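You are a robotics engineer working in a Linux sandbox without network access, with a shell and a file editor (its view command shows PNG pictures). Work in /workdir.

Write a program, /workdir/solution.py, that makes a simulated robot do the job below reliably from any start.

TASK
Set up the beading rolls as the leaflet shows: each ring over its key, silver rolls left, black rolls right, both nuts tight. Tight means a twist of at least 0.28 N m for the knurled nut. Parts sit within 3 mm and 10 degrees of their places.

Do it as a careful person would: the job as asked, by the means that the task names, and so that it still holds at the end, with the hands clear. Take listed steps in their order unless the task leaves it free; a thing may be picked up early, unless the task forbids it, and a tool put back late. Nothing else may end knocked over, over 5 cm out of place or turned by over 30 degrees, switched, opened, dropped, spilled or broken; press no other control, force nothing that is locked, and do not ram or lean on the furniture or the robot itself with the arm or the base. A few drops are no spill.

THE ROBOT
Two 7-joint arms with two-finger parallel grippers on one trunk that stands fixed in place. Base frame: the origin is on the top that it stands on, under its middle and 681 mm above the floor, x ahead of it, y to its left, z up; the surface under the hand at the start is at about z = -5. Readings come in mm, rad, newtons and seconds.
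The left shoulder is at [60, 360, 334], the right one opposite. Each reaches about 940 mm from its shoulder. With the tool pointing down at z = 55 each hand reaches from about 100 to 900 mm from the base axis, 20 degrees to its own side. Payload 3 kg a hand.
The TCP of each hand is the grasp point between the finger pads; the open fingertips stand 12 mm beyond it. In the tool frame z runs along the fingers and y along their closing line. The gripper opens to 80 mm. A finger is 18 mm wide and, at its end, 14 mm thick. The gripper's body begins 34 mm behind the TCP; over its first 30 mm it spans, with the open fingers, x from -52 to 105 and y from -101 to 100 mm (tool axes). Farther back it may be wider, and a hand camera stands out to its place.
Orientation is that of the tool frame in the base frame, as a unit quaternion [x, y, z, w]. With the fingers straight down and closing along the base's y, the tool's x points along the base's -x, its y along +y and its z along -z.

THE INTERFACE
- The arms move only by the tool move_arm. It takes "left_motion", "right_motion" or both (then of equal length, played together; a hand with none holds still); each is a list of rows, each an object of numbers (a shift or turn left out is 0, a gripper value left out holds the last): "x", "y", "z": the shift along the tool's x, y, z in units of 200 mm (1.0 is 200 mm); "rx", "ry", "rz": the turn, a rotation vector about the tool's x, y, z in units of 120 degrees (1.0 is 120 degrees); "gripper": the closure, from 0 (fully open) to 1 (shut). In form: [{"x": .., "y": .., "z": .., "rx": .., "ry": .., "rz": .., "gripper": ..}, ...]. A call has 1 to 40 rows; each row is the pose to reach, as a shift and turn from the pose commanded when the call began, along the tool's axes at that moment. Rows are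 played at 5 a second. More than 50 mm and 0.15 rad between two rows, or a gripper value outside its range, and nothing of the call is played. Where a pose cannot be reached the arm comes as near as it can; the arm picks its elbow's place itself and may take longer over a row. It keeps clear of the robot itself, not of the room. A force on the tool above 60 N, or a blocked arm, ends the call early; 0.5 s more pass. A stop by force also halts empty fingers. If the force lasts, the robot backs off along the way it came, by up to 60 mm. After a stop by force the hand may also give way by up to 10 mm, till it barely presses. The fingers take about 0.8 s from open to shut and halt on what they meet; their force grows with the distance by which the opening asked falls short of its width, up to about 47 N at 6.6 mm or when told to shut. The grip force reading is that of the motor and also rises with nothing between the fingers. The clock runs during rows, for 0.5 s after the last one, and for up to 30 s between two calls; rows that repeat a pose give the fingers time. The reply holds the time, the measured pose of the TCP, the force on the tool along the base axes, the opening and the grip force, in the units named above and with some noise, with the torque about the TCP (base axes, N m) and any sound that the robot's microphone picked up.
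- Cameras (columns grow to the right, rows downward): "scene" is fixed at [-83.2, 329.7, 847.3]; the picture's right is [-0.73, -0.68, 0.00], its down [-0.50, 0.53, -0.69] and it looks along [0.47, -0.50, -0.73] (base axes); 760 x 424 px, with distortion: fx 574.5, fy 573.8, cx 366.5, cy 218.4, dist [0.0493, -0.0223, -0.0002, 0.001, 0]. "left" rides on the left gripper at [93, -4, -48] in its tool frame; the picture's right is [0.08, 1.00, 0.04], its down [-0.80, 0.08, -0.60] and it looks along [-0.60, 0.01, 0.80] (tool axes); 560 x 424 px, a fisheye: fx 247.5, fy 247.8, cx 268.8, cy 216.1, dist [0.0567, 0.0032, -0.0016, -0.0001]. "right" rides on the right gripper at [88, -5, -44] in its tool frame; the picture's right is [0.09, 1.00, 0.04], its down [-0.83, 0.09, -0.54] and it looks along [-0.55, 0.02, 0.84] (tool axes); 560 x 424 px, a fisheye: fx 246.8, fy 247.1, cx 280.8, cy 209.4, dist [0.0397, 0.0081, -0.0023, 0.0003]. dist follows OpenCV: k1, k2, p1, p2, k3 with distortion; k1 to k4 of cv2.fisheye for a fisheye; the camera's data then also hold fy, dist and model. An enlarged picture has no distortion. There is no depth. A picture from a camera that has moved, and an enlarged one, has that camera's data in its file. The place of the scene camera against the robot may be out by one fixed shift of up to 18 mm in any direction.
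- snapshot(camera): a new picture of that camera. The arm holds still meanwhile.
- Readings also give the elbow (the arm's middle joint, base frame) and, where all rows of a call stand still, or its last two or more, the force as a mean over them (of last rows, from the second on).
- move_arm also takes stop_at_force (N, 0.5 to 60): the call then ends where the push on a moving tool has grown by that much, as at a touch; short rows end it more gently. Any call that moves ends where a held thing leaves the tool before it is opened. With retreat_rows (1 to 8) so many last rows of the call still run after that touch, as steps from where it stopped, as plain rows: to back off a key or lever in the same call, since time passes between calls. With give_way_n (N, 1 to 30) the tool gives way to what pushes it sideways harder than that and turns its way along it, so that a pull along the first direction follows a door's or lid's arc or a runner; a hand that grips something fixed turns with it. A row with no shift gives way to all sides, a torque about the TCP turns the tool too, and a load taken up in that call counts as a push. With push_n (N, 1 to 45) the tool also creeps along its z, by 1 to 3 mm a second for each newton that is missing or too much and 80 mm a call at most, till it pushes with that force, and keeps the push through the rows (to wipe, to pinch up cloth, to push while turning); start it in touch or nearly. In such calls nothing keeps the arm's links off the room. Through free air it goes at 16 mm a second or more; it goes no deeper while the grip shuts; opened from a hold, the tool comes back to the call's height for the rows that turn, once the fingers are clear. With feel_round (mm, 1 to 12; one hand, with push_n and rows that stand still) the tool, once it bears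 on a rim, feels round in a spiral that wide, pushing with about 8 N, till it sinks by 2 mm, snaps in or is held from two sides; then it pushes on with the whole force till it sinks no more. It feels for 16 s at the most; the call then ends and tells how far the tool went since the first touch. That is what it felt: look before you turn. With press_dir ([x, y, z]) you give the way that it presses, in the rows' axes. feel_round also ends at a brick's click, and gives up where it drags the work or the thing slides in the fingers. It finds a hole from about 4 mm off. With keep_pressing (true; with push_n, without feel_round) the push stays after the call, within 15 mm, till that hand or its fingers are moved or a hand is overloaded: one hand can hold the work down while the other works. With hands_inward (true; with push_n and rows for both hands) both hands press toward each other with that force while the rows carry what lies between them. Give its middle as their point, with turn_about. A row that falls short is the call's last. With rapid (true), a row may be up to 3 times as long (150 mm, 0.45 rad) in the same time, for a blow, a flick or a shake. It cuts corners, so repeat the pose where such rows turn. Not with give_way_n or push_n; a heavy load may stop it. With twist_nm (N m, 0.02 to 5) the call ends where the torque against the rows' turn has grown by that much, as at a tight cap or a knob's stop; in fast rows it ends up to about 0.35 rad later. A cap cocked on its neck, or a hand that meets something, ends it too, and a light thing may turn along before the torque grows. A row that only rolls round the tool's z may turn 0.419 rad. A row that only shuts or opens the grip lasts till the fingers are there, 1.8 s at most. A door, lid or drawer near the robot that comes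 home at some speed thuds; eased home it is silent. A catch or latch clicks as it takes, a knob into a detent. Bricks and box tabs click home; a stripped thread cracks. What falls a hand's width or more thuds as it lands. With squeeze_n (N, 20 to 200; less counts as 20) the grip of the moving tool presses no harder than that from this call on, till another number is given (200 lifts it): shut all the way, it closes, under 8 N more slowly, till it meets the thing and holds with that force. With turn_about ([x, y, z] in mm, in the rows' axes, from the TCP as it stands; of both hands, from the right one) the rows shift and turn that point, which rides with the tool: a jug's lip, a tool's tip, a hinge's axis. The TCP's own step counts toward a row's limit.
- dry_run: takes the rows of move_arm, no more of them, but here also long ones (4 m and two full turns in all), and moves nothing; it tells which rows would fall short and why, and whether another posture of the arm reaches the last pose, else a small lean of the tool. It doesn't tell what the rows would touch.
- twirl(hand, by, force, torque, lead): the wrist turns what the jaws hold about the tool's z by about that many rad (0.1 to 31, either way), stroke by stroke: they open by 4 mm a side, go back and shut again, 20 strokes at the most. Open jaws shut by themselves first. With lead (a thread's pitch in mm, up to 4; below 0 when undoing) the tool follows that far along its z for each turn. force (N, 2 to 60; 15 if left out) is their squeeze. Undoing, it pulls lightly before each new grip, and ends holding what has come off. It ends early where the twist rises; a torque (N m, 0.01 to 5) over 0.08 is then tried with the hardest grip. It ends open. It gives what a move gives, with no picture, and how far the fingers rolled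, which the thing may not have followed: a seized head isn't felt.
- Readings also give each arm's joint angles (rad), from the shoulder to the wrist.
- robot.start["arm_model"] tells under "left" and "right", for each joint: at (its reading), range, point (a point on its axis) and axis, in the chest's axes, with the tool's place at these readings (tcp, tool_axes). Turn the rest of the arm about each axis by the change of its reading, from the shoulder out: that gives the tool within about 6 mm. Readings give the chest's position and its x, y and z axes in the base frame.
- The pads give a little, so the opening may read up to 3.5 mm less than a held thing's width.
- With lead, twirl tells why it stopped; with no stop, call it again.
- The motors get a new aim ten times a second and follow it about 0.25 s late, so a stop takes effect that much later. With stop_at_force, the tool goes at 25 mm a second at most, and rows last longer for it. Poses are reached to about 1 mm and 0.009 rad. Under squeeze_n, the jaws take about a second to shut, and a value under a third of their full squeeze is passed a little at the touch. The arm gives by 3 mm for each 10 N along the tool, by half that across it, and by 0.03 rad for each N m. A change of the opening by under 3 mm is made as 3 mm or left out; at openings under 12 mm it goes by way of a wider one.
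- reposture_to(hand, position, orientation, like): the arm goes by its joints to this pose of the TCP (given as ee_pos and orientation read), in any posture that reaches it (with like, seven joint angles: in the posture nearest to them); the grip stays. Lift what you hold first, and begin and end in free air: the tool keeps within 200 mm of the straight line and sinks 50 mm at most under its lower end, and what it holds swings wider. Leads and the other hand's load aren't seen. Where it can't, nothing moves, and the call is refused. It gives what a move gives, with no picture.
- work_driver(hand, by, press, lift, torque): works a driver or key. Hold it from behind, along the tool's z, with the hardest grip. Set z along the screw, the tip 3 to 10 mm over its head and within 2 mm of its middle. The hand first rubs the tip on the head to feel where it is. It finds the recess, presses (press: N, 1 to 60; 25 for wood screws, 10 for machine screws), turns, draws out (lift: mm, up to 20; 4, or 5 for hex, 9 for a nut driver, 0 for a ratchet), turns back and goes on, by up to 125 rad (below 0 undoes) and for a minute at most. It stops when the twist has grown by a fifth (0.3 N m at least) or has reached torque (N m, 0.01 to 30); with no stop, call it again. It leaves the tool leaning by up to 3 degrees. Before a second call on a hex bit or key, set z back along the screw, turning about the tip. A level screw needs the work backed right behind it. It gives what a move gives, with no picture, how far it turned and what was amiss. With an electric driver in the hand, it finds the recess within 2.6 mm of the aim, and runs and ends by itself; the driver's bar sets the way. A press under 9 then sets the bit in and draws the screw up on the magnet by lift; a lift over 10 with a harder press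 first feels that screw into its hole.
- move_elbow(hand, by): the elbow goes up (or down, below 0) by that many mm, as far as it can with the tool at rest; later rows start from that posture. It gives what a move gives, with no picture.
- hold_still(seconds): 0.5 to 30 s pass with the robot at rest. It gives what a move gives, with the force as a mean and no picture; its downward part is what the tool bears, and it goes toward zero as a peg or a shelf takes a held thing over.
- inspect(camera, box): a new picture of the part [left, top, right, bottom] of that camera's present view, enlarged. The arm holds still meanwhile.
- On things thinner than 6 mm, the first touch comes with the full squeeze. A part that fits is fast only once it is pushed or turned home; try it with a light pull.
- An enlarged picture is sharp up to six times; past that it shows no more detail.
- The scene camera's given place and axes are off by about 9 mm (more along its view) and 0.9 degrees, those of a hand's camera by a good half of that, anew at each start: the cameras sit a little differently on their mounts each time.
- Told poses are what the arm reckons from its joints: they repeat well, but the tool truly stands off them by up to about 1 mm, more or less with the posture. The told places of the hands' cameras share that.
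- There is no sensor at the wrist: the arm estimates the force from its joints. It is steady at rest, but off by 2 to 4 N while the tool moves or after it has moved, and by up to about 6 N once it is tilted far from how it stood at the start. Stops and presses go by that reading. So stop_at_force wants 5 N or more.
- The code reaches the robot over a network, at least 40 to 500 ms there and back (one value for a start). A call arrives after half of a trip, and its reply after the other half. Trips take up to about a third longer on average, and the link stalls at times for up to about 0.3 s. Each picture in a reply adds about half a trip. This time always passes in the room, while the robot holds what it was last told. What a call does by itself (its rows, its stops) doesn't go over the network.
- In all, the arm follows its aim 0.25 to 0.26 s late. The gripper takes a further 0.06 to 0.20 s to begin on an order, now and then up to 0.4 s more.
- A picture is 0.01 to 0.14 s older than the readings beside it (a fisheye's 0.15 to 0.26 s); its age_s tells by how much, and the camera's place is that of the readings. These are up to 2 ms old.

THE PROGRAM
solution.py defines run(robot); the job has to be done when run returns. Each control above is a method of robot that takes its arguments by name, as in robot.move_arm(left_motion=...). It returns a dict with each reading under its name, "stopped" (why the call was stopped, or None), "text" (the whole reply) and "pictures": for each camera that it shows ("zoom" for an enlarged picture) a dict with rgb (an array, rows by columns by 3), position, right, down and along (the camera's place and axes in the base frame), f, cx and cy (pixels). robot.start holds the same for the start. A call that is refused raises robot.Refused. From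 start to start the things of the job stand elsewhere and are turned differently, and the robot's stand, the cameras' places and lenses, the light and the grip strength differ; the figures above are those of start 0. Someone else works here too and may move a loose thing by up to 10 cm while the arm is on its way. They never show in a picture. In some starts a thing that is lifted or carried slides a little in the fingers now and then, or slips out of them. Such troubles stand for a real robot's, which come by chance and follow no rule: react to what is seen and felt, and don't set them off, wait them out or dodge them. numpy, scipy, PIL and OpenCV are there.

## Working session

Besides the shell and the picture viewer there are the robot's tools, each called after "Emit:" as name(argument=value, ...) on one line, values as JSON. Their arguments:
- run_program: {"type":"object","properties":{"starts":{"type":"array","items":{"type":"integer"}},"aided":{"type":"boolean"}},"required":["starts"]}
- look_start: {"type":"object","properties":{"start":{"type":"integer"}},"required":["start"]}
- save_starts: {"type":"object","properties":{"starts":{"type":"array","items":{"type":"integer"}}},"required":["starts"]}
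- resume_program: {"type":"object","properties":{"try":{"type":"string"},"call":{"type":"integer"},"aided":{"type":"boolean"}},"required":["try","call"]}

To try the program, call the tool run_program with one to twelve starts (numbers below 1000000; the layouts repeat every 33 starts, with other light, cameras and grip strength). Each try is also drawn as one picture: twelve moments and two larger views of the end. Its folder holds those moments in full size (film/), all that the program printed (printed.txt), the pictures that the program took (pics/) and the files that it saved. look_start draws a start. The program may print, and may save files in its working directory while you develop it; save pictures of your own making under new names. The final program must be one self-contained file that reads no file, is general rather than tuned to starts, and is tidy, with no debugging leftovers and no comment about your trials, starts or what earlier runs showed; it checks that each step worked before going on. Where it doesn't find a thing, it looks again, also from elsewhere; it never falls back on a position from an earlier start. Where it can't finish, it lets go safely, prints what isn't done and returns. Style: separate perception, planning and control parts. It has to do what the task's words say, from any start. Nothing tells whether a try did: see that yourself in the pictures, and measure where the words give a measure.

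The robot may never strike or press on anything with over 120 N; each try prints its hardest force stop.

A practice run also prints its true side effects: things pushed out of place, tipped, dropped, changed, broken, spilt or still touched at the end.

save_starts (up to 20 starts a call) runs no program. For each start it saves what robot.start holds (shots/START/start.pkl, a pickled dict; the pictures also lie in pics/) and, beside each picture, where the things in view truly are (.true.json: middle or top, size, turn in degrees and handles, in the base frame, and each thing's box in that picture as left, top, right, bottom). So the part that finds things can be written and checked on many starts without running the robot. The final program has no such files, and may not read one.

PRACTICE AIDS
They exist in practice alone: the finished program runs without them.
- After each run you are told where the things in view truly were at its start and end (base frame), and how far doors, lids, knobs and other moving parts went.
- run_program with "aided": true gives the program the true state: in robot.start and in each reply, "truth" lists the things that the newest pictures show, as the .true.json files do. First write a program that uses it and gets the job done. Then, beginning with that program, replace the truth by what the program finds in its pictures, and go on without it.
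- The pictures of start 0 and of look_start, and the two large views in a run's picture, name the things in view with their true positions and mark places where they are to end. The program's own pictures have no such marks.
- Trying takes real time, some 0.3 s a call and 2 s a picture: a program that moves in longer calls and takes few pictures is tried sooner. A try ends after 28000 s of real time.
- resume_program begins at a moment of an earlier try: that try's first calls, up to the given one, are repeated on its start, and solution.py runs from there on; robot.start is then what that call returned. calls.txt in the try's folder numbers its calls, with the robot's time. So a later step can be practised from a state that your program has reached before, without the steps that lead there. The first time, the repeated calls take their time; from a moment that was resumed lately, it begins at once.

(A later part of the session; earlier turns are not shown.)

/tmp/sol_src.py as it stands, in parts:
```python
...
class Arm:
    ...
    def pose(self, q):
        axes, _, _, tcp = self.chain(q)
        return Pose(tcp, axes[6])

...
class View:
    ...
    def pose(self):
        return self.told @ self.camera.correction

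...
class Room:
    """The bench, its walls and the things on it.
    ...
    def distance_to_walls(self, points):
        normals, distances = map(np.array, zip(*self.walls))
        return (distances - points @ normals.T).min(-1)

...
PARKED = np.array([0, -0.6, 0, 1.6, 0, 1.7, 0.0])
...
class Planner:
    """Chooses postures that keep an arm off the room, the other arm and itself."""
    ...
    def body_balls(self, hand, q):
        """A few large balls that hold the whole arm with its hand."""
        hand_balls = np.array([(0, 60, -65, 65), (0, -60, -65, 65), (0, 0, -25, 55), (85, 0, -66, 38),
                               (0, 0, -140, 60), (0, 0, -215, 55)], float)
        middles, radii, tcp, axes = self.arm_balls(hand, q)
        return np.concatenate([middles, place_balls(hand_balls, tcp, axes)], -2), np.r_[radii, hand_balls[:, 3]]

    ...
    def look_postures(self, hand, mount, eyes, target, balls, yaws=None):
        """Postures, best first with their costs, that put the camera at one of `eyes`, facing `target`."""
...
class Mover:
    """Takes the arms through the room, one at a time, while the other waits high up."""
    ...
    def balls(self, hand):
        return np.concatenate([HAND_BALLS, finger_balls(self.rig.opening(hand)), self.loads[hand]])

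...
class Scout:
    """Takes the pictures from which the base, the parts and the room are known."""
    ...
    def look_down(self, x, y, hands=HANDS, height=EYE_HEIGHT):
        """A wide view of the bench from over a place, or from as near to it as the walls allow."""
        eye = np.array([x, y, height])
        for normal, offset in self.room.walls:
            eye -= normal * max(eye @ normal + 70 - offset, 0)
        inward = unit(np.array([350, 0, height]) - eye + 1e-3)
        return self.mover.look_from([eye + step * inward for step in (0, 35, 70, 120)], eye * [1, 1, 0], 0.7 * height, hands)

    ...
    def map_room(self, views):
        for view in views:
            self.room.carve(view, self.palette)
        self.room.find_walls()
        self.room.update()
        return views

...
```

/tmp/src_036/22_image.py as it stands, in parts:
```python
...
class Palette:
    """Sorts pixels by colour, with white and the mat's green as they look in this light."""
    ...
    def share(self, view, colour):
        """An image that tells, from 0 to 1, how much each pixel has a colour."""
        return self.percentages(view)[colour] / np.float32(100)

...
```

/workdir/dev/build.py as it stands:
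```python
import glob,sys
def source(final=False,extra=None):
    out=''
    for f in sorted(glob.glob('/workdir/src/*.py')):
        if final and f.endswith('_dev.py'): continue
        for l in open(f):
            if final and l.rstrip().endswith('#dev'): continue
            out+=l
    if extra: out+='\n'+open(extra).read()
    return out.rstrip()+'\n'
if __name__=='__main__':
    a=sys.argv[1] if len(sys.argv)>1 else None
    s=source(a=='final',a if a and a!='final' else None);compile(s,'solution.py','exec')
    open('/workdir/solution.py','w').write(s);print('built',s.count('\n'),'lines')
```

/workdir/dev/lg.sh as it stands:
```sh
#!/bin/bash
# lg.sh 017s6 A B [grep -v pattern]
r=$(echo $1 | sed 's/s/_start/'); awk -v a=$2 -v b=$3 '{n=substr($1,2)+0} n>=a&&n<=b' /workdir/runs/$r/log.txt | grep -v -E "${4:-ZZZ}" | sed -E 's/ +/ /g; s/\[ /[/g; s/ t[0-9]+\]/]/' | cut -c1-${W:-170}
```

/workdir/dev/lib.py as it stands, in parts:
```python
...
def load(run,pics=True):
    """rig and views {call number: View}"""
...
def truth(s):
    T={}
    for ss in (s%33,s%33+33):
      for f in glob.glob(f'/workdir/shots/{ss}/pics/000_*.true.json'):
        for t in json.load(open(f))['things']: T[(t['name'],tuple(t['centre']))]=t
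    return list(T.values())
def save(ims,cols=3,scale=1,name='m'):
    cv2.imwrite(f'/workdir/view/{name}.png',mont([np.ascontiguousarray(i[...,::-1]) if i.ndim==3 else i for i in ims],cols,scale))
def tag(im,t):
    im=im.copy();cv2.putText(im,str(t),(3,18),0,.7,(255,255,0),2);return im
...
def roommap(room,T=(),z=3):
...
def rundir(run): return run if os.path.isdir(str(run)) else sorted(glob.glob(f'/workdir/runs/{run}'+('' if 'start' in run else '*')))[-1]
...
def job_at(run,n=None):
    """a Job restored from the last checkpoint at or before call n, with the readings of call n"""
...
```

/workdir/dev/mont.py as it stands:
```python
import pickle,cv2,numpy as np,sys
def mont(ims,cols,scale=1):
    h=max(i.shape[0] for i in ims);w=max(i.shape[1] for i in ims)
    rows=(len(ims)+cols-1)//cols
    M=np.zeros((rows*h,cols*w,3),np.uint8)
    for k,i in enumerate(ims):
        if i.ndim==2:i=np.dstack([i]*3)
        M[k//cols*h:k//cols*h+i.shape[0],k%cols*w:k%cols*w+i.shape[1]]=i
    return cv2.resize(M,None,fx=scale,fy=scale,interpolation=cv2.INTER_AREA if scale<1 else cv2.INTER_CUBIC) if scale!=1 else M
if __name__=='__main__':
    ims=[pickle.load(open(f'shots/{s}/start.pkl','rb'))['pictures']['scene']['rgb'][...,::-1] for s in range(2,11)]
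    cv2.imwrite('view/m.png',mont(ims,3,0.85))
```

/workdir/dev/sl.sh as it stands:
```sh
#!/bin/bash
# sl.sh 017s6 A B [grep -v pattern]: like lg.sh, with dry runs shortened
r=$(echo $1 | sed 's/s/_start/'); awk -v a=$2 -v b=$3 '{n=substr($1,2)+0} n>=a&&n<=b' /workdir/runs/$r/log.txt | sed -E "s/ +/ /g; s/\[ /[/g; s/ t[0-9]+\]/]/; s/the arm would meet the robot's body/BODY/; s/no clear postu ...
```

```bash
cd /workdir && W=200 dev/sl.sh 037s34 0 90 "hop|stock" | head -60
```

```text
[0] approach right [181.72 -371.03 25.82] cost 15.7 [-1.7 0.42 1.44 2.92 -0.48 1.25 0.37]
[2] way left 9 [[334, -194, 232], [334, -192, 271], [349, -123, 439], [349, -122, 440]] off 0.02 [0.28 -0.01 0.74 1.79 0.01 1.35 1.48]
[8] way right 14 [[340, -268, 440], [338, -269, 457], [271, -313, 340], [182, -371, 96]] off 0.01 [-1.72 0.47 1.44 2.92 -0.52 1.28 0.41]
[11] measure short spacer [1.1 0.28 0.67] dz 0.67 dyaw 1.02 q 0.75
[13] NOTE hooked [-0.32 0.55 -0.49] [0.3 -0.1 1. ]
[14] NOTE dragged [38.68 -22.05 -0.09] [-0.2 -0.5 7.3]
[15] TROUBLE Lost('no grip gets at it')
[17] way right 11 [[222, -393, 96], [224, -391, 124], [252, -366, 318], [276, -345, 440]] off 0.02 [-2.16 0.85 2.46 2.35 -0.12 2.11 0.61]
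[23] way left 25 [[396, 361, 769], [345, 124, 615], [276, -194, 396], [255, -292, 326]] off 0.01 [0.52 0.67 0.88 1.43 -0.04 1.31 1.29]
[25] approach left [210.59 -345.93 12.43] cost 4.86 [0.65 1.28 1.08 1.26 -0.86 1.23 -1.66]
[27] way left 33 [[257, -292, 323], [225, -329, 324], [238, -314, 293], [211, -346, 82]] off 0.01 [0.64 1.3 1.1 1.26 -0.89 1.24 -1.66]
[30] measure short spacer [-0.09 0. 0.06] dz 0.06 dyaw -0.91 q 0.73
[32] grasp -0.74
[33] move_arm  row 5 (left hand): the held thing left the tool'}
[34] TROUBLE Slipped('the part slipped out of the fingers')
[36] way left 14 [[211, -345, 81], [231, -291, 242], [270, -187, 469], [271, -185, 440]] off 0.0 [-0.01 0.77 1.66 1.58 -0.6 1.65 -1.71]
[41] way right 16 [[396, -360, 769], [344, -284, 540], [310, -233, 386], [310, -233, 316]] off 0.01 [0.13 -0.45 0.39 2.51 0.01 1.63 0.11]
[43] approach left [213.47 -346.36 12.43] cost 5.01 [0.63 1.35 1.16 1.24 -0.95 1.28 -1.67]
[45] way right 6 [[310, -232, 316], [310, -232, 319], [316, -232, 442], [316, -232, 440]] off 0.01 [0.12 -0.52 0.34 2.24 -0.01 1.93 0.06]
[50] way left 13 [[243, -265, 440], [242, -268, 444], [234, -291, 365], [213, -346, 82]] off 0.01 [0.64 1.32 1.12 1.24 -0.92 1.26 -1.68]
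[53] measure short spacer [0.63 0.11 0.08] dz 0.08 dyaw 0.2 q 0.74
[55] grasp -1.54
[56] approach left [223.5 60. 12.43] cost 2.76 [0.84 0.05 0.2 2.8 0.47 0.46 -2.53]
[58] way left 28 [[214, -346, 83], [301, -293, 301], [270, -109, 224], [223, 60, 82]] off 0.03 [-0.68 0.92 1.36 2.72 -1.13 0.84 -1.43]
[60] held [0.08 0.35 -0.26] [-0.26 0.34 -0.52] q 0.77
[61] set down [-0.1 -0.3 0.37] 0.0 0.0 14.0
[63] approach left [220. 60. 11.49] cost 1.84 [0.77 0.03 0.3 2.9 -0.05 0.21 -0.11]
[65] way left 16 [[223, 60, 82], [223, 60, 82], [221, 60, 87], [220, 60, 81]] off 0.02 [-0.45 0.28 1.31 2.84 -0.87 0.35 0.47]
[68] measure short spacer [0.18 0.21 0.13] dz 0.13 dyaw 0.05 q 0.66
[70] grasp -1.04
[71] approach left [341.88 -266.08 156.78] cost 0.26 [1. 0.52 0.17 1.6 -0.1 1.03 -1.48]
[73] way left 20 [[220, 60, 82], [230, 33, 109], [341, -264, 297], [342, -266, 232]] off 0.01 [0.3 0.92 1.19 1.55 -0.88 1.28 -1.07]
[75] held [-0.54 0.71 -0.3 ] [0.01 -0.25 5.36] q 0.48
[77] slide [0.52 -0.01 0.34] [0.6 1.8 -1.1]
[78] slide [-0.18 -0.61 0.32] [-0.1 -2. -0.3]
[82] SEATED right short spacer [0.4 -0.27 0.32] q 0.59
[84] way left 8 [[342, -265, 232], [345, -249, 342], [348, -229, 445], [348, -229, 440]] off 0.0 [0.23 0.69 1.35 1.33 -0.68 1.62 -1.11]
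[84] real 272.98 cpu 116.47
```

```bash
cd /workdir; python3 dev/build.py
```

```text
built 3059 lines
```

Emit:
run_program(starts=[100,127,101,102,113,114,118,119])

```text
start 100: the program ran to its end; ended at 1292 s after 496 calls; force stops 0; side effects: none; picture: runs/038_start100/film.png
truly, at the start (base frame, mm): long spacer middle [174.0, 33.0, 11.0], turned -126.0 degrees; triple ridged roll middle [389.0, -437.0, 11.0], turned 152.0 degrees; short spacer middle [323.0, 94.0, 6.0], turned 168.0 degrees; twin ridged roll middle [323.0, -23.0, 14.0], turned 74.0 degrees; brass bush middle [497.0, -595.0, 6.0], turned 126.0 degrees; long spacer middle [171.0, -461.0, 11.0], turned -155.0 degrees; triple grooved roll middle [487.0, 28.0, 11.0], turned 39.0 degrees; short spacer middle [172.0, -322.0, 6.0], turned -23.0 degrees; twin grooved roll middle [275.0, -490.0, 14.0], turned -43.0 degrees; brass bush middle [249.0, -43.0, 6.0], turned -24.0 degrees; steady bridge middle [417.0, -663.0, 6.0], turned -1.0 degrees; rim guide middle [425.0, 195.0, 14.0], turned -172.0 degrees; knurled nut middle [120.0, -113.0, 7.0], turned 76.0 degrees; knurled nut middle [366.0, -510.0, 7.0], turned 97.0 degrees; leaflet middle [566.0, -244.0, 143.0], turned -76.0 degrees; cup lid middle [402.0, 355.0, 10.0], turned 44.0 degrees
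truly, at the end (base frame, mm): long spacer middle [333.0, -194.0, 36.0], turned -83.0 degrees; triple ridged roll middle [333.0, -194.0, 66.0], turned -81.0 degrees; short spacer middle [333.0, -194.0, 90.0], turned -84.0 degrees; twin ridged roll middle [333.0, -194.0, 116.0], turned -85.0 degrees; brass bush middle [341.0, -267.0, 142.0], turned -83.0 degrees; long spacer middle [341.0, -267.0, 36.0], turned -85.0 degrees; triple grooved roll middle [341.0, -266.0, 66.0], turned -84.0 degrees; short spacer middle [341.0, -267.0, 90.0], turned -82.0 degrees; twin grooved roll middle [340.0, -266.0, 116.0], turned -83.0 degrees; brass bush middle [333.0, -194.0, 142.0], turned -84.0 degrees; steady bridge middle [337.0, -230.0, 160.0], turned 96.0 degrees; rim guide middle [281.0, -236.0, 39.0], turned -84.0 degrees; knurled nut middle [333.0, -194.0, 180.0], turned -104.0 degrees; knurled nut middle [341.0, -267.0, 180.0], turned -60.0 degrees; leaflet middle [566.0, -244.0, 143.0], turned -76.0 degrees
The roll set is assembled.

start 127: the program ran to its end; ended at 1462 s after 533 calls; force stops 0; side effects: none; picture: runs/038_start127/film.png
truly, at the start (base frame, mm): long spacer middle [405.0, -224.0, 7.0], turned -93.0 degrees; triple ridged roll middle [235.0, -393.0, 7.0], turned 93.0 degrees; short spacer middle [374.0, -71.0, 3.0], turned -34.0 degrees; twin ridged roll middle [378.0, 113.0, 9.0], turned 92.0 degrees; brass bush middle [147.0, -14.0, 3.0], turned 57.0 degrees; long spacer middle [427.0, 277.0, 7.0], turned 9.0 degrees; triple grooved roll middle [358.0, 24.0, 7.0], turned -92.0 degrees; short spacer middle [251.0, -128.0, 3.0], turned -71.0 degrees; twin grooved roll middle [331.0, 208.0, 9.0], turned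 -123.0 degrees; brass bush middle [272.0, -217.0, 3.0], turned -5.0 degrees; steady bridge middle [131.0, -206.0, 3.0], turned 156.0 degrees; rim guide middle [16.0, 127.0, 9.0], turned -89.0 degrees; knurled nut middle [222.0, 222.0, 4.0], turned 16.0 degrees; knurled nut middle [478.0, -311.0, 4.0], turned 15.0 degrees; leaflet middle [561.0, 11.0, 129.0], turned -89.0 degrees; deionised water jug middle [572.0, 392.0, 126.0], turned 20.0 degrees
truly, at the end (base frame, mm): long spacer middle [276.0, -32.0, 27.0], turned -89.0 degrees; triple ridged roll middle [276.0, 36.0, 50.0], turned -89.0 degrees; short spacer middle [276.0, 36.0, 68.0], turned -89.0 degrees; twin ridged roll middle [276.0, 36.0, 89.0], turned -91.0 degrees; brass bush middle [276.0, -32.0, 109.0], turned -90.0 degrees; long spacer middle [276.0, 36.0, 27.0], turned -87.0 degrees; triple grooved roll middle [276.0, -32.0, 50.0], turned -91.0 degrees; twin grooved roll middle [276.0, -32.0, 89.0], turned -90.0 degrees; brass bush middle [276.0, 35.0, 109.0], turned -90.0 degrees; steady bridge middle [276.0, 1.0, 123.0], turned -90.0 degrees; rim guide middle [223.0, 1.0, 28.0], turned 90.0 degrees; knurled nut middle [276.0, -32.0, 138.0], turned -149.0 degrees; knurled nut middle [276.0, 36.0, 138.0], turned -87.0 degrees; leaflet middle [561.0, 11.0, 129.0], turned -89.0 degrees
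The roll set is assembled.

start 101: the program ran to its end; ended at 536 s after 310 calls; force stops 0; side effects: none; picture: runs/038_start101/film.png
truly, at the start (base frame, mm): long spacer middle [412.0, -183.0, 11.0], turned -89.0 degrees; triple ridged roll middle [367.0, -249.0, 11.0], turned -152.0 degrees; short spacer middle [266.0, -300.0, 7.0], turned -80.0 degrees; twin ridged roll middle [417.0, 69.0, 13.0], turned -130.0 degrees; brass bush middle [301.0, 128.0, 7.0], turned 128.0 degrees; long spacer middle [467.0, 209.0, 11.0], turned 119.0 degrees; triple grooved roll middle [478.0, 141.0, 11.0], turned 113.0 degrees; short spacer middle [129.0, -68.0, 7.0], turned -30.0 degrees; twin grooved roll middle [178.0, -193.0, 13.0], turned -50.0 degrees; brass bush middle [235.0, -517.0, 7.0], turned -130.0 degrees; steady bridge middle [413.0, -463.0, 7.0], turned -144.0 degrees; rim guide middle [308.0, 207.0, 13.0], turned -65.0 degrees; knurled nut middle [244.0, -441.0, 8.0], turned -149.0 degrees; knurled nut middle [422.0, -327.0, 8.0], turned 41.0 degrees; leaflet middle [575.0, -119.0, 119.0], turned -89.0 degrees; deionised water jug middle [603.0, -548.0, 127.0], turned 121.0 degrees
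truly, at the end (base frame, mm): long spacer middle [298.0, -159.0, 32.0], turned -89.0 degrees; triple ridged roll middle [296.0, -94.0, 57.0], turned -91.0 degrees; short spacer middle [296.0, -94.0, 77.0], turned -88.0 degrees; twin ridged roll middle [417.0, 69.0, 13.0], turned -130.0 degrees; brass bush middle [301.0, 128.0, 7.0], turned 128.0 degrees; long spacer middle [296.0, -94.0, 32.0], turned -88.0 degrees; triple grooved roll middle [298.0, -158.0, 57.0], turned -90.0 degrees; short spacer middle [144.0, -169.0, 15.0], turned -20.0 degrees; twin grooved roll middle [178.0, -193.0, 13.0], turned -50.0 degrees; brass bush middle [235.0, -517.0, 7.0], turned -130.0 degrees; steady bridge middle [413.0, -463.0, 7.0], turned -144.0 degrees; rim guide middle [308.0, 207.0, 13.0], turned -65.0 degrees; knurled nut middle [244.0, -441.0, 8.0], turned -149.0 degrees; knurled nut middle [422.0, -327.0, 8.0], turned 41.0 degrees
Not done: right short spacer, left twin ridged roll, right twin grooved roll, left brass bush, right brass bush, steady bridge, left knurled nut, right knurled nut, rim guide - no hand can take it

start 102: the program ran to its end; ended at 1323 s after 509 calls; force stops 0; side effects: none; picture: runs/038_start102/film.png
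truly, at the start (base frame, mm): long spacer middle [165.0, 71.0, 4.0], turned 146.0 degrees; triple ridged roll middle [190.0, -185.0, 4.0], turned 108.0 degrees; short spacer middle [396.0, -35.0, -1.0], turned 98.0 degrees; twin ridged roll middle [321.0, 200.0, 6.0], turned -155.0 degrees; brass bush middle [371.0, -109.0, -1.0], turned -171.0 degrees; long spacer middle [533.0, -309.0, 4.0], turned -143.0 degrees; triple grooved roll middle [173.0, 139.0, 4.0], turned -70.0 degrees; short spacer middle [211.0, 257.0, -1.0], turned -33.0 degrees; twin grooved roll middle [154.0, -125.0, 6.0], turned -87.0 degrees; brass bush middle [387.0, -262.0, -1.0], turned -173.0 degrees; steady bridge middle [325.0, -273.0, -1.0], turned 77.0 degrees; rim guide middle [336.0, 363.0, 6.0], turned 124.0 degrees; knurled nut middle [388.0, 215.0, 0.0], turned 116.0 degrees; knurled nut middle [109.0, -53.0, 0.0], turned 168.0 degrees; deionised water jug middle [549.0, 449.0, 118.0], turned -52.0 degrees; leaflet middle [550.0, 26.0, 119.0], turned -86.0 degrees
truly, at the end (base frame, mm): long spacer middle [293.0, 22.0, 25.0], turned -88.0 degrees; triple ridged roll middle [292.0, 22.0, 51.0], turned -88.0 degrees; short spacer middle [292.0, 22.0, 72.0], turned -87.0 degrees; twin ridged roll middle [292.0, 22.0, 95.0], turned -88.0 degrees; brass bush middle [294.0, -50.0, 117.0], turned -89.0 degrees; triple grooved roll middle [294.0, -49.0, 51.0], turned -88.0 degrees; short spacer middle [295.0, -49.0, 72.0], turned -90.0 degrees; twin grooved roll middle [294.0, -49.0, 95.0], turned -90.0 degrees; brass bush middle [293.0, 22.0, 117.0], turned -88.0 degrees; steady bridge middle [294.0, -13.0, 133.0], turned 91.0 degrees; rim guide middle [238.0, -15.0, 27.0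], turned 92.0 degrees; knurled nut middle [293.0, 22.0, 150.0], turned -140.0 degrees; knurled nut middle [295.0, -49.0, 150.0], turned -42.0 degrees; leaflet middle [550.0, 26.0, 119.0], turned -86.0 degrees
The roll set is assembled.

start 113: the program ran to its end; ended at 1363 s after 447 calls; force stops 0; side effects: none; picture: runs/038_start113/film.png
truly, at the start (base frame, mm): long spacer middle [351.0, -227.0, 11.0], turned -155.0 degrees; triple ridged roll middle [211.0, -244.0, 11.0], turned 66.0 degrees; short spacer middle [451.0, 293.0, 5.0], turned -94.0 degrees; twin ridged roll middle [225.0, 82.0, 13.0], turned 113.0 degrees; brass bush middle [125.0, 60.0, 5.0], turned 91.0 degrees; long spacer middle [434.0, 73.0, 11.0], turned -9.0 degrees; triple grooved roll middle [481.0, -69.0, 11.0], turned 144.0 degrees; short spacer middle [469.0, -339.0, 5.0], turned 70.0 degrees; twin grooved roll middle [102.0, -101.0, 13.0], turned 135.0 degrees; brass bush middle [430.0, -186.0, 5.0], turned 176.0 degrees; steady bridge middle [549.0, -455.0, 5.0], turned 111.0 degrees; rim guide middle [157.0, 189.0, 13.0], turned -98.0 degrees; knurled nut middle [319.0, 267.0, 6.0], turned -157.0 degrees; knurled nut middle [457.0, 190.0, 6.0], turned 114.0 degrees; leaflet middle [667.0, -77.0, 135.0], turned -86.0 degrees; deionised water jug middle [308.0, -549.0, 138.0], turned 87.0 degrees
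truly, at the end (base frame, mm): long spacer middle [350.0, -80.0, 35.0], turned -86.0 degrees; triple ridged roll middle [344.0, -2.0, 64.0], turned -87.0 degrees; short spacer middle [350.0, -80.0, 88.0], turned -85.0 degrees; twin ridged roll middle [344.0, -2.0, 113.0], turned -87.0 degrees; brass bush middle [349.0, -80.0, 139.0], turned -87.0 degrees; long spacer middle [345.0, -2.0, 35.0], turned -86.0 degrees; triple grooved roll middle [350.0, -80.0, 64.0], turned -88.0 degrees; short spacer middle [345.0, -2.0, 88.0], turned -87.0 degrees; twin grooved roll middle [350.0, -80.0, 113.0], turned -86.0 degrees; brass bush middle [344.0, -2.0, 139.0], turned -86.0 degrees; steady bridge middle [347.0, -40.0, 156.0], turned 94.0 degrees; rim guide middle [287.0, -46.0, 38.0], turned -86.0 degrees; knurled nut middle [350.0, -80.0, 175.0], turned 89.0 degrees; knurled nut middle [344.0, -2.0, 175.0], turned -73.0 degrees
The roll set is assembled.

start 114: the program ran to its end; ended at 539 s after 262 calls; force stops 0; side effects: none; picture: runs/038_start114/film.png
truly, at the start (base frame, mm): long spacer middle [134.0, -58.0, 13.0], turned 59.0 degrees; triple ridged roll middle [363.0, -472.0, 13.0], turned -81.0 degrees; short spacer middle [298.0, -400.0, 8.0], turned 171.0 degrees; twin ridged roll middle [188.0, -261.0, 15.0], turned 144.0 degrees; brass bush middle [470.0, -183.0, 8.0], turned 53.0 degrees; long spacer middle [418.0, -447.0, 13.0], turned -77.0 degrees; triple grooved roll middle [456.0, -57.0, 13.0], turned 153.0 degrees; short spacer middle [98.0, 199.0, 8.0], turned 58.0 degrees; twin grooved roll middle [418.0, 138.0, 15.0], turned -112.0 degrees; brass bush middle [351.0, 238.0, 8.0], turned -16.0 degrees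; steady bridge middle [478.0, -520.0, 8.0], turned -120.0 degrees; rim guide middle [230.0, 159.0, 15.0], turned -135.0 degrees; knurled nut middle [351.0, 82.0, 9.0], turned 142.0 degrees; knurled nut middle [284.0, -20.0, 9.0], turned -116.0 degrees; plastic cup middle [429.0, -307.0, 53.0], turned 144.0 degrees; leaflet middle [609.0, -112.0, 140.0], turned -85.0 degrees
truly, at the end (base frame, mm): long spacer middle [330.0, -174.0, 35.0], turned -84.0 degrees; triple ridged roll middle [323.0, -102.0, 61.0], turned -85.0 degrees; twin ridged roll middle [323.0, -102.0, 105.0], turned -85.0 degrees; brass bush middle [470.0, -183.0, 8.0], turned 53.0 degrees; long spacer middle [323.0, -101.0, 35.0], turned -84.0 degrees; triple grooved roll middle [330.0, -173.0, 61.0], turned -82.0 degrees; twin grooved roll middle [330.0, -173.0, 105.0], turned -85.0 degrees; brass bush middle [324.0, -102.0, 128.0], turned -85.0 degrees; steady bridge middle [478.0, -520.0, 8.0], turned -120.0 degrees; rim guide middle [230.0, 159.0, 15.0], turned -135.0 degrees; knurled nut middle [351.0, 82.0, 9.0], turned 142.0 degrees; knurled nut middle [284.0, -20.0, 9.0], turned -116.0 degrees; plastic cup middle [429.0, -307.0, 53.0], turned 144.0 degrees; leaflet middle [609.0, -112.0, 140.0], turned -85.0 degrees
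Not done: right brass bush, steady bridge, left knurled nut, right knurled nut, rim guide - no hand can take it

start 118: the program ran to its end; ended at 1638 s after 487 calls; force stops 0; side effects: none; picture: runs/038_start118/film.png
truly, at the start (base frame, mm): long spacer middle [310.0, 153.0, 9.0], turned 93.0 degrees; triple ridged roll middle [449.0, -163.0, 9.0], turned 10.0 degrees; short spacer middle [307.0, 212.0, 4.0], turned -106.0 degrees; twin ridged roll middle [423.0, 144.0, 11.0], turned -95.0 degrees; brass bush middle [457.0, 26.0, 4.0], turned 9.0 degrees; long spacer middle [116.0, 86.0, 9.0], turned 105.0 degrees; triple grooved roll middle [454.0, -75.0, 9.0], turned -158.0 degrees; short spacer middle [96.0, -187.0, 4.0], turned -37.0 degrees; twin grooved roll middle [514.0, -229.0, 11.0], turned -46.0 degrees; brass bush middle [80.0, 219.0, 4.0], turned 15.0 degrees; steady bridge middle [351.0, -234.0, 4.0], turned -113.0 degrees; rim guide middle [384.0, 264.0, 11.0], turned 38.0 degrees; knurled nut middle [211.0, 269.0, 5.0], turned -134.0 degrees; knurled nut middle [168.0, -79.0, 5.0], turned -142.0 degrees; spray bottle middle [569.0, 452.0, 126.0], turned -141.0 degrees; leaflet middle [610.0, 56.0, 127.0], turned -85.0 degrees
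truly, at the end (base frame, mm): long spacer middle [321.0, -2.0, 31.0], turned -85.0 degrees; triple ridged roll middle [316.0, 66.0, 58.0], turned -84.0 degrees; short spacer middle [315.0, 66.0, 80.0], turned -85.0 degrees; twin ridged roll middle [315.0, 66.0, 103.0], turned -85.0 degrees; brass bush middle [315.0, 66.0, 127.0], turned -85.0 degrees; long spacer middle [316.0, 66.0, 31.0], turned -86.0 degrees; triple grooved roll middle [321.0, -2.0, 58.0], turned -87.0 degrees; twin grooved roll middle [321.0, -2.0, 103.0], turned -85.0 degrees; brass bush middle [321.0, -2.0, 127.0], turned -86.0 degrees; steady bridge middle [318.0, 31.0, 143.0], turned -86.0 degrees; rim guide middle [265.0, 27.0, 34.0], turned 95.0 degrees; knurled nut middle [321.0, -2.0, 161.0], turned -57.0 degrees; knurled nut middle [316.0, 66.0, 161.0], turned 85.0 degrees; leaflet middle [610.0, 56.0, 127.0], turned -85.0 degrees
The roll set is assembled.

start 119: the program ran to its end; ended at 1308 s after 443 calls; force stops 0; side effects: none; picture: runs/038_start119/film.png
truly, at the start (base frame, mm): long spacer middle [400.0, 383.0, 8.0], turned 160.0 degrees; triple ridged roll middle [151.0, 252.0, 8.0], turned -101.0 degrees; short spacer middle [345.0, 237.0, 4.0], turned 42.0 degrees; twin ridged roll middle [181.0, 115.0, 10.0], turned 11.0 degrees; brass bush middle [348.0, -156.0, 4.0], turned 25.0 degrees; long spacer middle [486.0, 402.0, 8.0], turned 80.0 degrees; triple grooved roll middle [361.0, -241.0, 8.0], turned -144.0 degrees; short spacer middle [182.0, 37.0, 4.0], turned -10.0 degrees; twin grooved roll middle [220.0, -222.0, 10.0], turned -57.0 degrees; brass bush middle [160.0, -204.0, 4.0], turned -118.0 degrees; steady bridge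 middle [344.0, -352.0, 4.0], turned -94.0 degrees; rim guide middle [465.0, 246.0, 10.0], turned -99.0 degrees; knurled nut middle [414.0, 222.0, 5.0], turned 161.0 degrees; knurled nut middle [232.0, -142.0, 5.0], turned -83.0 degrees; leaflet middle [582.0, 33.0, 119.0], turned -94.0 degrees; spray bottle middle [264.0, 422.0, 124.0], turned 123.0 degrees
truly, at the end (base frame, mm): long spacer middle [301.0, 12.0, 28.0], turned -92.0 degrees; triple ridged roll middle [304.0, 84.0, 51.0], turned -94.0 degrees; short spacer middle [305.0, 84.0, 69.0], turned -92.0 degrees; twin ridged roll middle [304.0, 83.0, 89.0], turned -94.0 degrees; brass bush middle [305.0, 84.0, 109.0], turned -93.0 degrees; long spacer middle [305.0, 84.0, 28.0], turned -94.0 degrees; triple grooved roll middle [301.0, 12.0, 51.0], turned -91.0 degrees; short spacer middle [301.0, 12.0, 69.0], turned -94.0 degrees; twin grooved roll middle [301.0, 13.0, 89.0], turned -93.0 degrees; brass bush middle [301.0, 13.0, 109.0], turned -92.0 degrees; steady bridge middle [303.0, 47.0, 123.0], turned -92.0 degrees; rim guide middle [248.0, 51.0, 30.0], turned 87.0 degrees; knurled nut middle [301.0, 12.0, 138.0], turned 84.0 degrees; knurled nut middle [305.0, 84.0, 138.0], turned -36.0 degrees
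The roll set is assembled.
```

```bash
cd /workdir; grep -n "SEAT right short" runs/038_start101/log.txt; W=170 dev/sl.sh 038s101 225 320 "hop|way |False" | tail -22; echo; W=170 dev/sl.sh 038s114 0 320 "hop|way |False|slide|held|grasp|SEAT|approach" | grep -v "stock [lstrk]" | tail -14
```

```text
208:[308 t533] === SEAT right short spacer cpu 78.31
[253] NOTE examined short spacer [-100.98 139.53 7.09] 4 True 0.18
[286] NOTE examined short spacer [141.09 -171.53 7.09] 4 True 0.63
[286] approach left [289.64 -273.73 13.9 ] cost 2.85 [1.1 0.71 0.13 1.7 -0.13 0.74 0.41]
[294] measure short spacer [-0.89 0.51 0.3 ] dz 0.3 dyaw -4.19 q 0.78
[296] grasp -1.21
[297] approach left [296.4 -93.19 129.07] cost 0.16 [0.92 0.08 0.17 2.34 -0.02 0.73 0.08]
[301] held [-1.39 0.15 1.09] [0.06 -3.31 -0.35] q 0.63
[303] slide [0.24 -0.41 -0.34] [0.5 0.3 1.5]
[304] slide [0.14 -0.41 -0.37] [1.8 1.5 0.8]
[308] SEATED left short spacer [-0.05 -0.22 0.9 ] q 0.36
[308] === SEAT right short spacer cpu 78.31
[310] real 600.51 cpu 78.93

[51] measure long spacer [-0.97 -0.09 -0.08] dz -0.08 dyaw -0.24 q 0.87
[75] measure long spacer [-0.19 -0.53 0.18] dz 0.18 dyaw 5.08 q 0.9
[98] measure triple ridged roll [-1.4 -0.25 -0.04] dz -0.04 dyaw -0.05 q 0.9
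[120] measure triple grooved roll [-0.35 -0.46 -0.74] dz -0.74 dyaw 3.2 q 0.74
[129] set down [0.7 -0.2 -0.28] 0.0 0.0 27.0
[139] measure triple grooved roll [1.21 0.22 -0.31] dz -0.31 dyaw -0.26 q 0.75
[161] measure short spacer [-0.61 -1.47 0.29] dz 0.29 dyaw 0.51 q 0.8
[181] measure short spacer [-0.76 0.94 0.64] dz 0.64 dyaw 3.55 q 0.94
[200] measure twin ridged roll [-0.11 -0.33 -0.16] dz -0.16 dyaw -1.42 q 0.81
[219] measure twin grooved roll [0.05 -0.4 -0.5 ] dz -0.5 dyaw 32.68 q 0.71
[219] TROUBLE Trouble('it does not stand as it seemed')
[224] measure twin grooved roll [0.1 0.21 0.13] dz -0.37 dyaw 0.28 q 0.7
[246] measure brass bush [-1.05 0.13 -0.18] dz -0.18 dyaw -9.41 q 0.92
[262] real 721.02 cpu 135.28
```

```bash
cd /workdir && cat > /tmp/t4.py <<'X'
exec(open('/workdir/dev/lib.py').read())
ims=[]
for run in ('038_start114','025_start15'):
    job=job_at(run,262);r=job.room
    im=roommap(r,truth(15),5);ims.append(im[150:480,380:760])
save(ims,2,1)
X
python3 /tmp/t4.py
```

```text
(no output)
```

View /workdir/view/m.png

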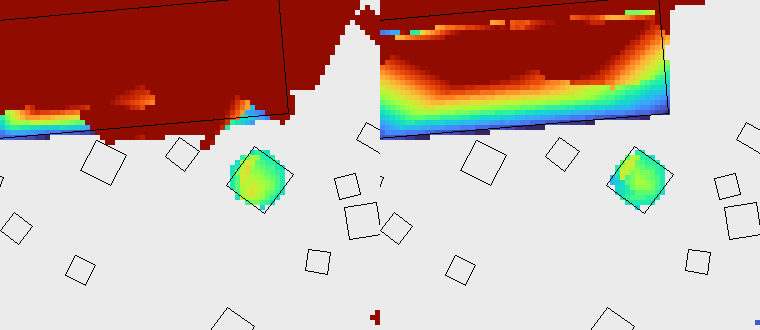

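```bash
cd /workdir && grep -n -A62 "^class Palette" src/22_image.py; cat > /tmp/t4.py <<'X'
exec(open('/workdir/dev/lib.py').read())
rig,V=load(rundir('038_start114'),set(range(48)));S=list(V.values());pal=Palette(S[:4]);ims=[]
print([(v.n,v.hand[0],*v.pose.p.round().astype(int).tolist()) for v in S])
for v in S[4:12]:
    m=pal.share(v,'mat')>.5;im=v.rgb.copy();im[m]=im[m]*.5+[120,0,120];ims.append(tag(cv2.resize(im,(380,380)),v.n))
save(ims,4,1)
X
python3 /tmp/t4.py
```

```text
14:class Palette:
15-    """Sorts pixels by colour, with white and the mat's green as they look in this light."""
16-
17-    def __init__(self, views):
18-        colours = np.concatenate([cv2.GaussianBlur(v.rgb, (0, 0), 1.5)[::4, ::4].reshape(-1, 3) for v in views])
19-        tones, green = chroma(colours), colours[:, 1]
20-        pale = (np.abs(tones) < 0.25).all(1) & (tones @ [1, -1] < 0.2) & (colours.max(1) < 245)
21-        self.white = np.median(tones[pale & (green >= np.percentile(green[pale], 60))], 0)
22-        tones = tones - self.white
23-        greenish = (tones[:, 0] > 0.1) & (tones @ [1, -1] > 0.18) & (np.abs(tones) < 0.7).all(1)
24-        self.mat = np.median(tones[greenish], 0)
25-
26-    def share(self, view, colour):
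27-        """An image that tells, from 0 to 1, how much each pixel has a colour."""
28-        return self.percentages(view)[colour] / np.float32(100)
29-
30-    def share_at(self, view, colour, points):
31-        return view.sample(self.percentages(view)[colour], view.project(points)) / 100
32-
33-    def mean_share(self, views, colour, points):
34-        """How much of a colour shows at these points, as a mean over the views that see them."""
35-        total, count = np.zeros(points.shape[:-1], np.float32), np.zeros(points.shape[:-1], np.float32)
36-        for view in views:
37-            pixels = view.project(points)
38-            weight = view.sample(open_pixels(view), pixels)
39-            total += weight * view.sample(self.percentages(view)[colour], pixels) / 100
40-            count += weight
41-        return total / np.maximum(count, 1e-3)
42-
43-    def percentages(self, view):
44-        if view.shares is None:
45-            rgb = cv2.GaussianBlur(view.rgb.astype(np.float32), (0, 0), 0.8)
46-            tone = chroma(rgb) - self.white
47-            cool, size = tone.sum(-1), np.linalg.norm(self.mat)
48-            along, across = tone @ self.mat / size ** 2, np.abs(tone @ (self.mat[::-1] * [1, -1])) / size
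49-            blue = ramp(np.minimum(tone[..., 1], 0.6 * cool), 0.12, 0.26)
50-            warm, yellowness = ramp(-cool, 0.25, 0.45), tone[..., 1] / np.minimum(cool, -0.01)
51-            mat = ramp(along, 0.4, 0.65) * ramp(across, 0.3, 0.18) * (1 - warm) * (1 - blue)
52-            brass, red = warm * ramp(yellowness, 0.55, 0.68), warm * ramp(yellowness, 0.33, 0.22)
53-            grey = np.clip(1 - mat - blue - warm, 0, 1)
54-            mat_level = np.median(rgb[mat > 0.5, 1]) if (mat > 0.5).mean() > 0.02 else 80.0
55-            view.shares = {"mat": mat, "blue": blue, "brass": brass, "red": red, "orange": warm - brass - red,
56-                           "grey": grey, "lightness": rgb[..., 1] / mat_level}
57-            view.shares = {name: np.clip(100 * image, 0, 255).astype(np.uint8) for name, image in view.shares.items()}
58-        return view.shares
59-
60-
61-def seen_in(view, points, margin=2):
62-    return view.lens.covers(view.project(points), margin) & ~hidden_by_fingers(view, points)
63-
64-
65-def open_pixels(view):
66-    """An image that is 1 where the view is not blocked by the hand's fingers."""
67-    if view.open is None:
68-        coarse = np.stack(np.meshgrid(*(np.arange(1.5, size, 4) for size in view.lens.size)), -1)
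69-        blocked = hidden_by_fingers(view, view.pose.p + 400 * view.rays(coarse))
70-        view.open = cv2.resize(1 - blocked.astype(np.float32), tuple(view.lens.size.tolist()))
71-    return view.open
72-
73-
74-def paint_hull(image, view, corners, value, scale=1.0):
75-    """Fills the outline of a convex body in an image that is `scale` times as large as the view."""
76-    if (view.pose.local(corners)[:, 2] > 30).all():
[(6, 'l', 230, 400, 550), (9, 'l', 190, 130, 550), (13, 'r', 230, -399, 550), (16, 'r', 190, -130, 550), (19, 'r', 439, -119, 550), (22, 'r', 440, -370, 550), (26, 'l', 440, 120, 550), (29, 'l', 440, 369, 550), (32, 'l', 573, 329, 545), (35, 'l', 569, 163, 542), (39, 'l', 189, -71, 298), (43, 'l', 270, 0, 370)]
```

View /workdir/view/m.png

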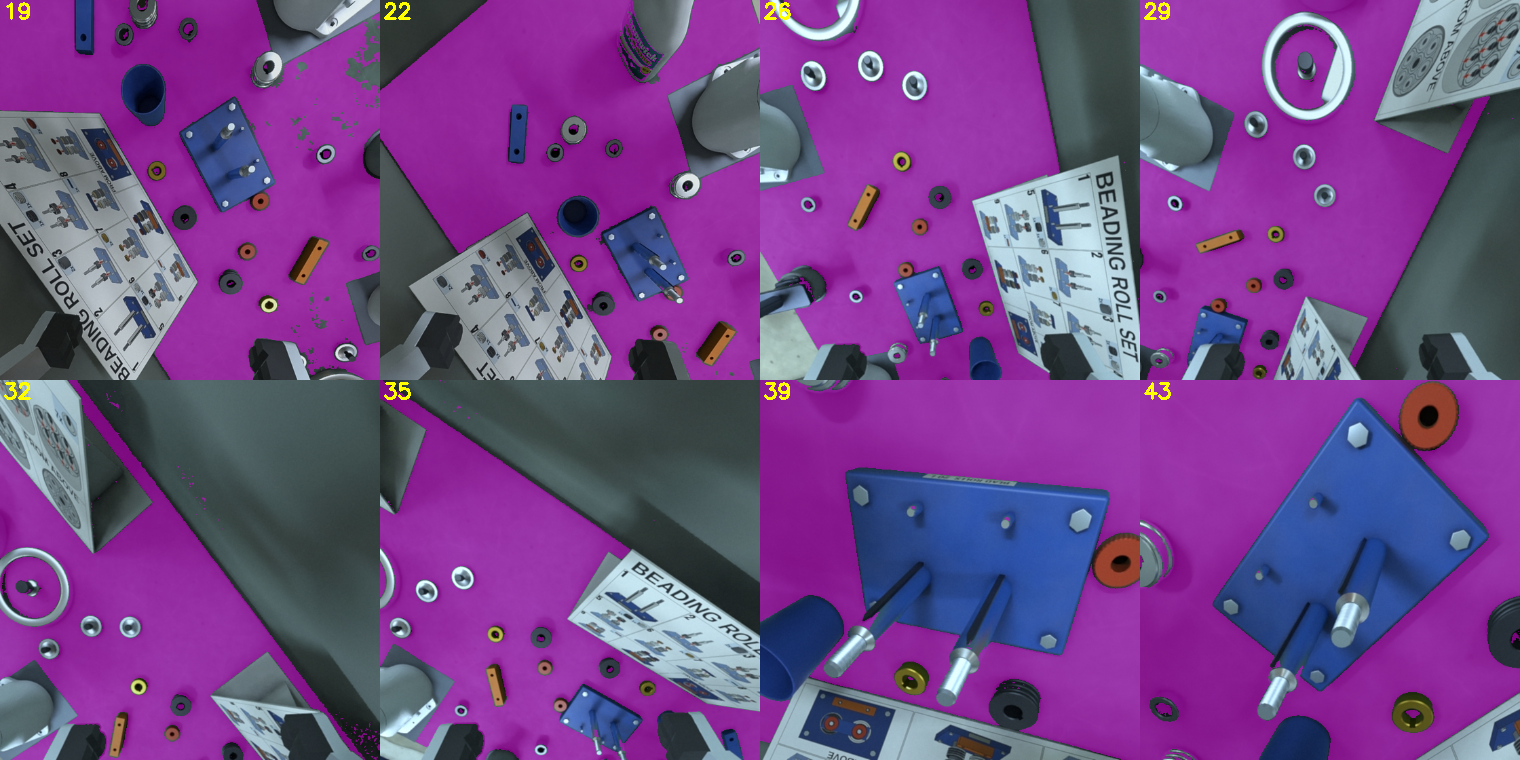

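```bash
cd /workdir && W=150 dev/lg.sh 038s114 20 26; cat > /tmp/t4.py <<'X'
exec(open('/workdir/dev/lib.py').read())
rig,V=load(rundir('038_start114'),set(range(23)));S=list(V.values());pal=Palette(S[:4])
room=Room([a.shoulder for a in rig.arms.values()]);pl=Planner(rig.arms,room,lambda h:S[-1].q[h]);sc=Scout(Mover(rig,pl),room);sc.palette=pal
pl.resting['left']=pl.body_balls('left',PARKED)
sc.map_room(S);print([round(w[1]) for w in room.walls], room.distance_to_walls(np.array([300,-370,0])))
def lf(eyes,target,radius,hands,yaws=None):
    print(np.round(eyes)[[0,-1]].tolist(),[len(pl.look_postures(h,rig.cameras[h].mount,np.array(eyes),target,sc.mover.balls(h))) for h in hands])
sc.mover.look_from=lf
for y in (-370,-130): sc.look_down(760,y,['right'])
save([roommap(room,truth(15),3)],1,1)
X
python3 /tmp/t4.py
```

```text
[20] hop right 1 0.01 [0.23 -0.27 0.03 2. -0.28 1.71 -0.79]
[23] hop right 1 0.03 [0. -0.6 0. 1.6 0. 1.7 0. ]
[24] hop left 1 0.03 [0.68 -0.13 0.14 1.83 -0.28 1.67 -0.93]
[594, 634, 671, 704, 727, 747, 762, 232, 240, 246, 248, 254, 258, 270] -165.5097675940084
[[443.0, -66.0, 528.0], [347.0, 2.0, 551.0]] [0]
[[500.0, -50.0, 539.0], [387.0, -12.0, 547.0]] [0]
```

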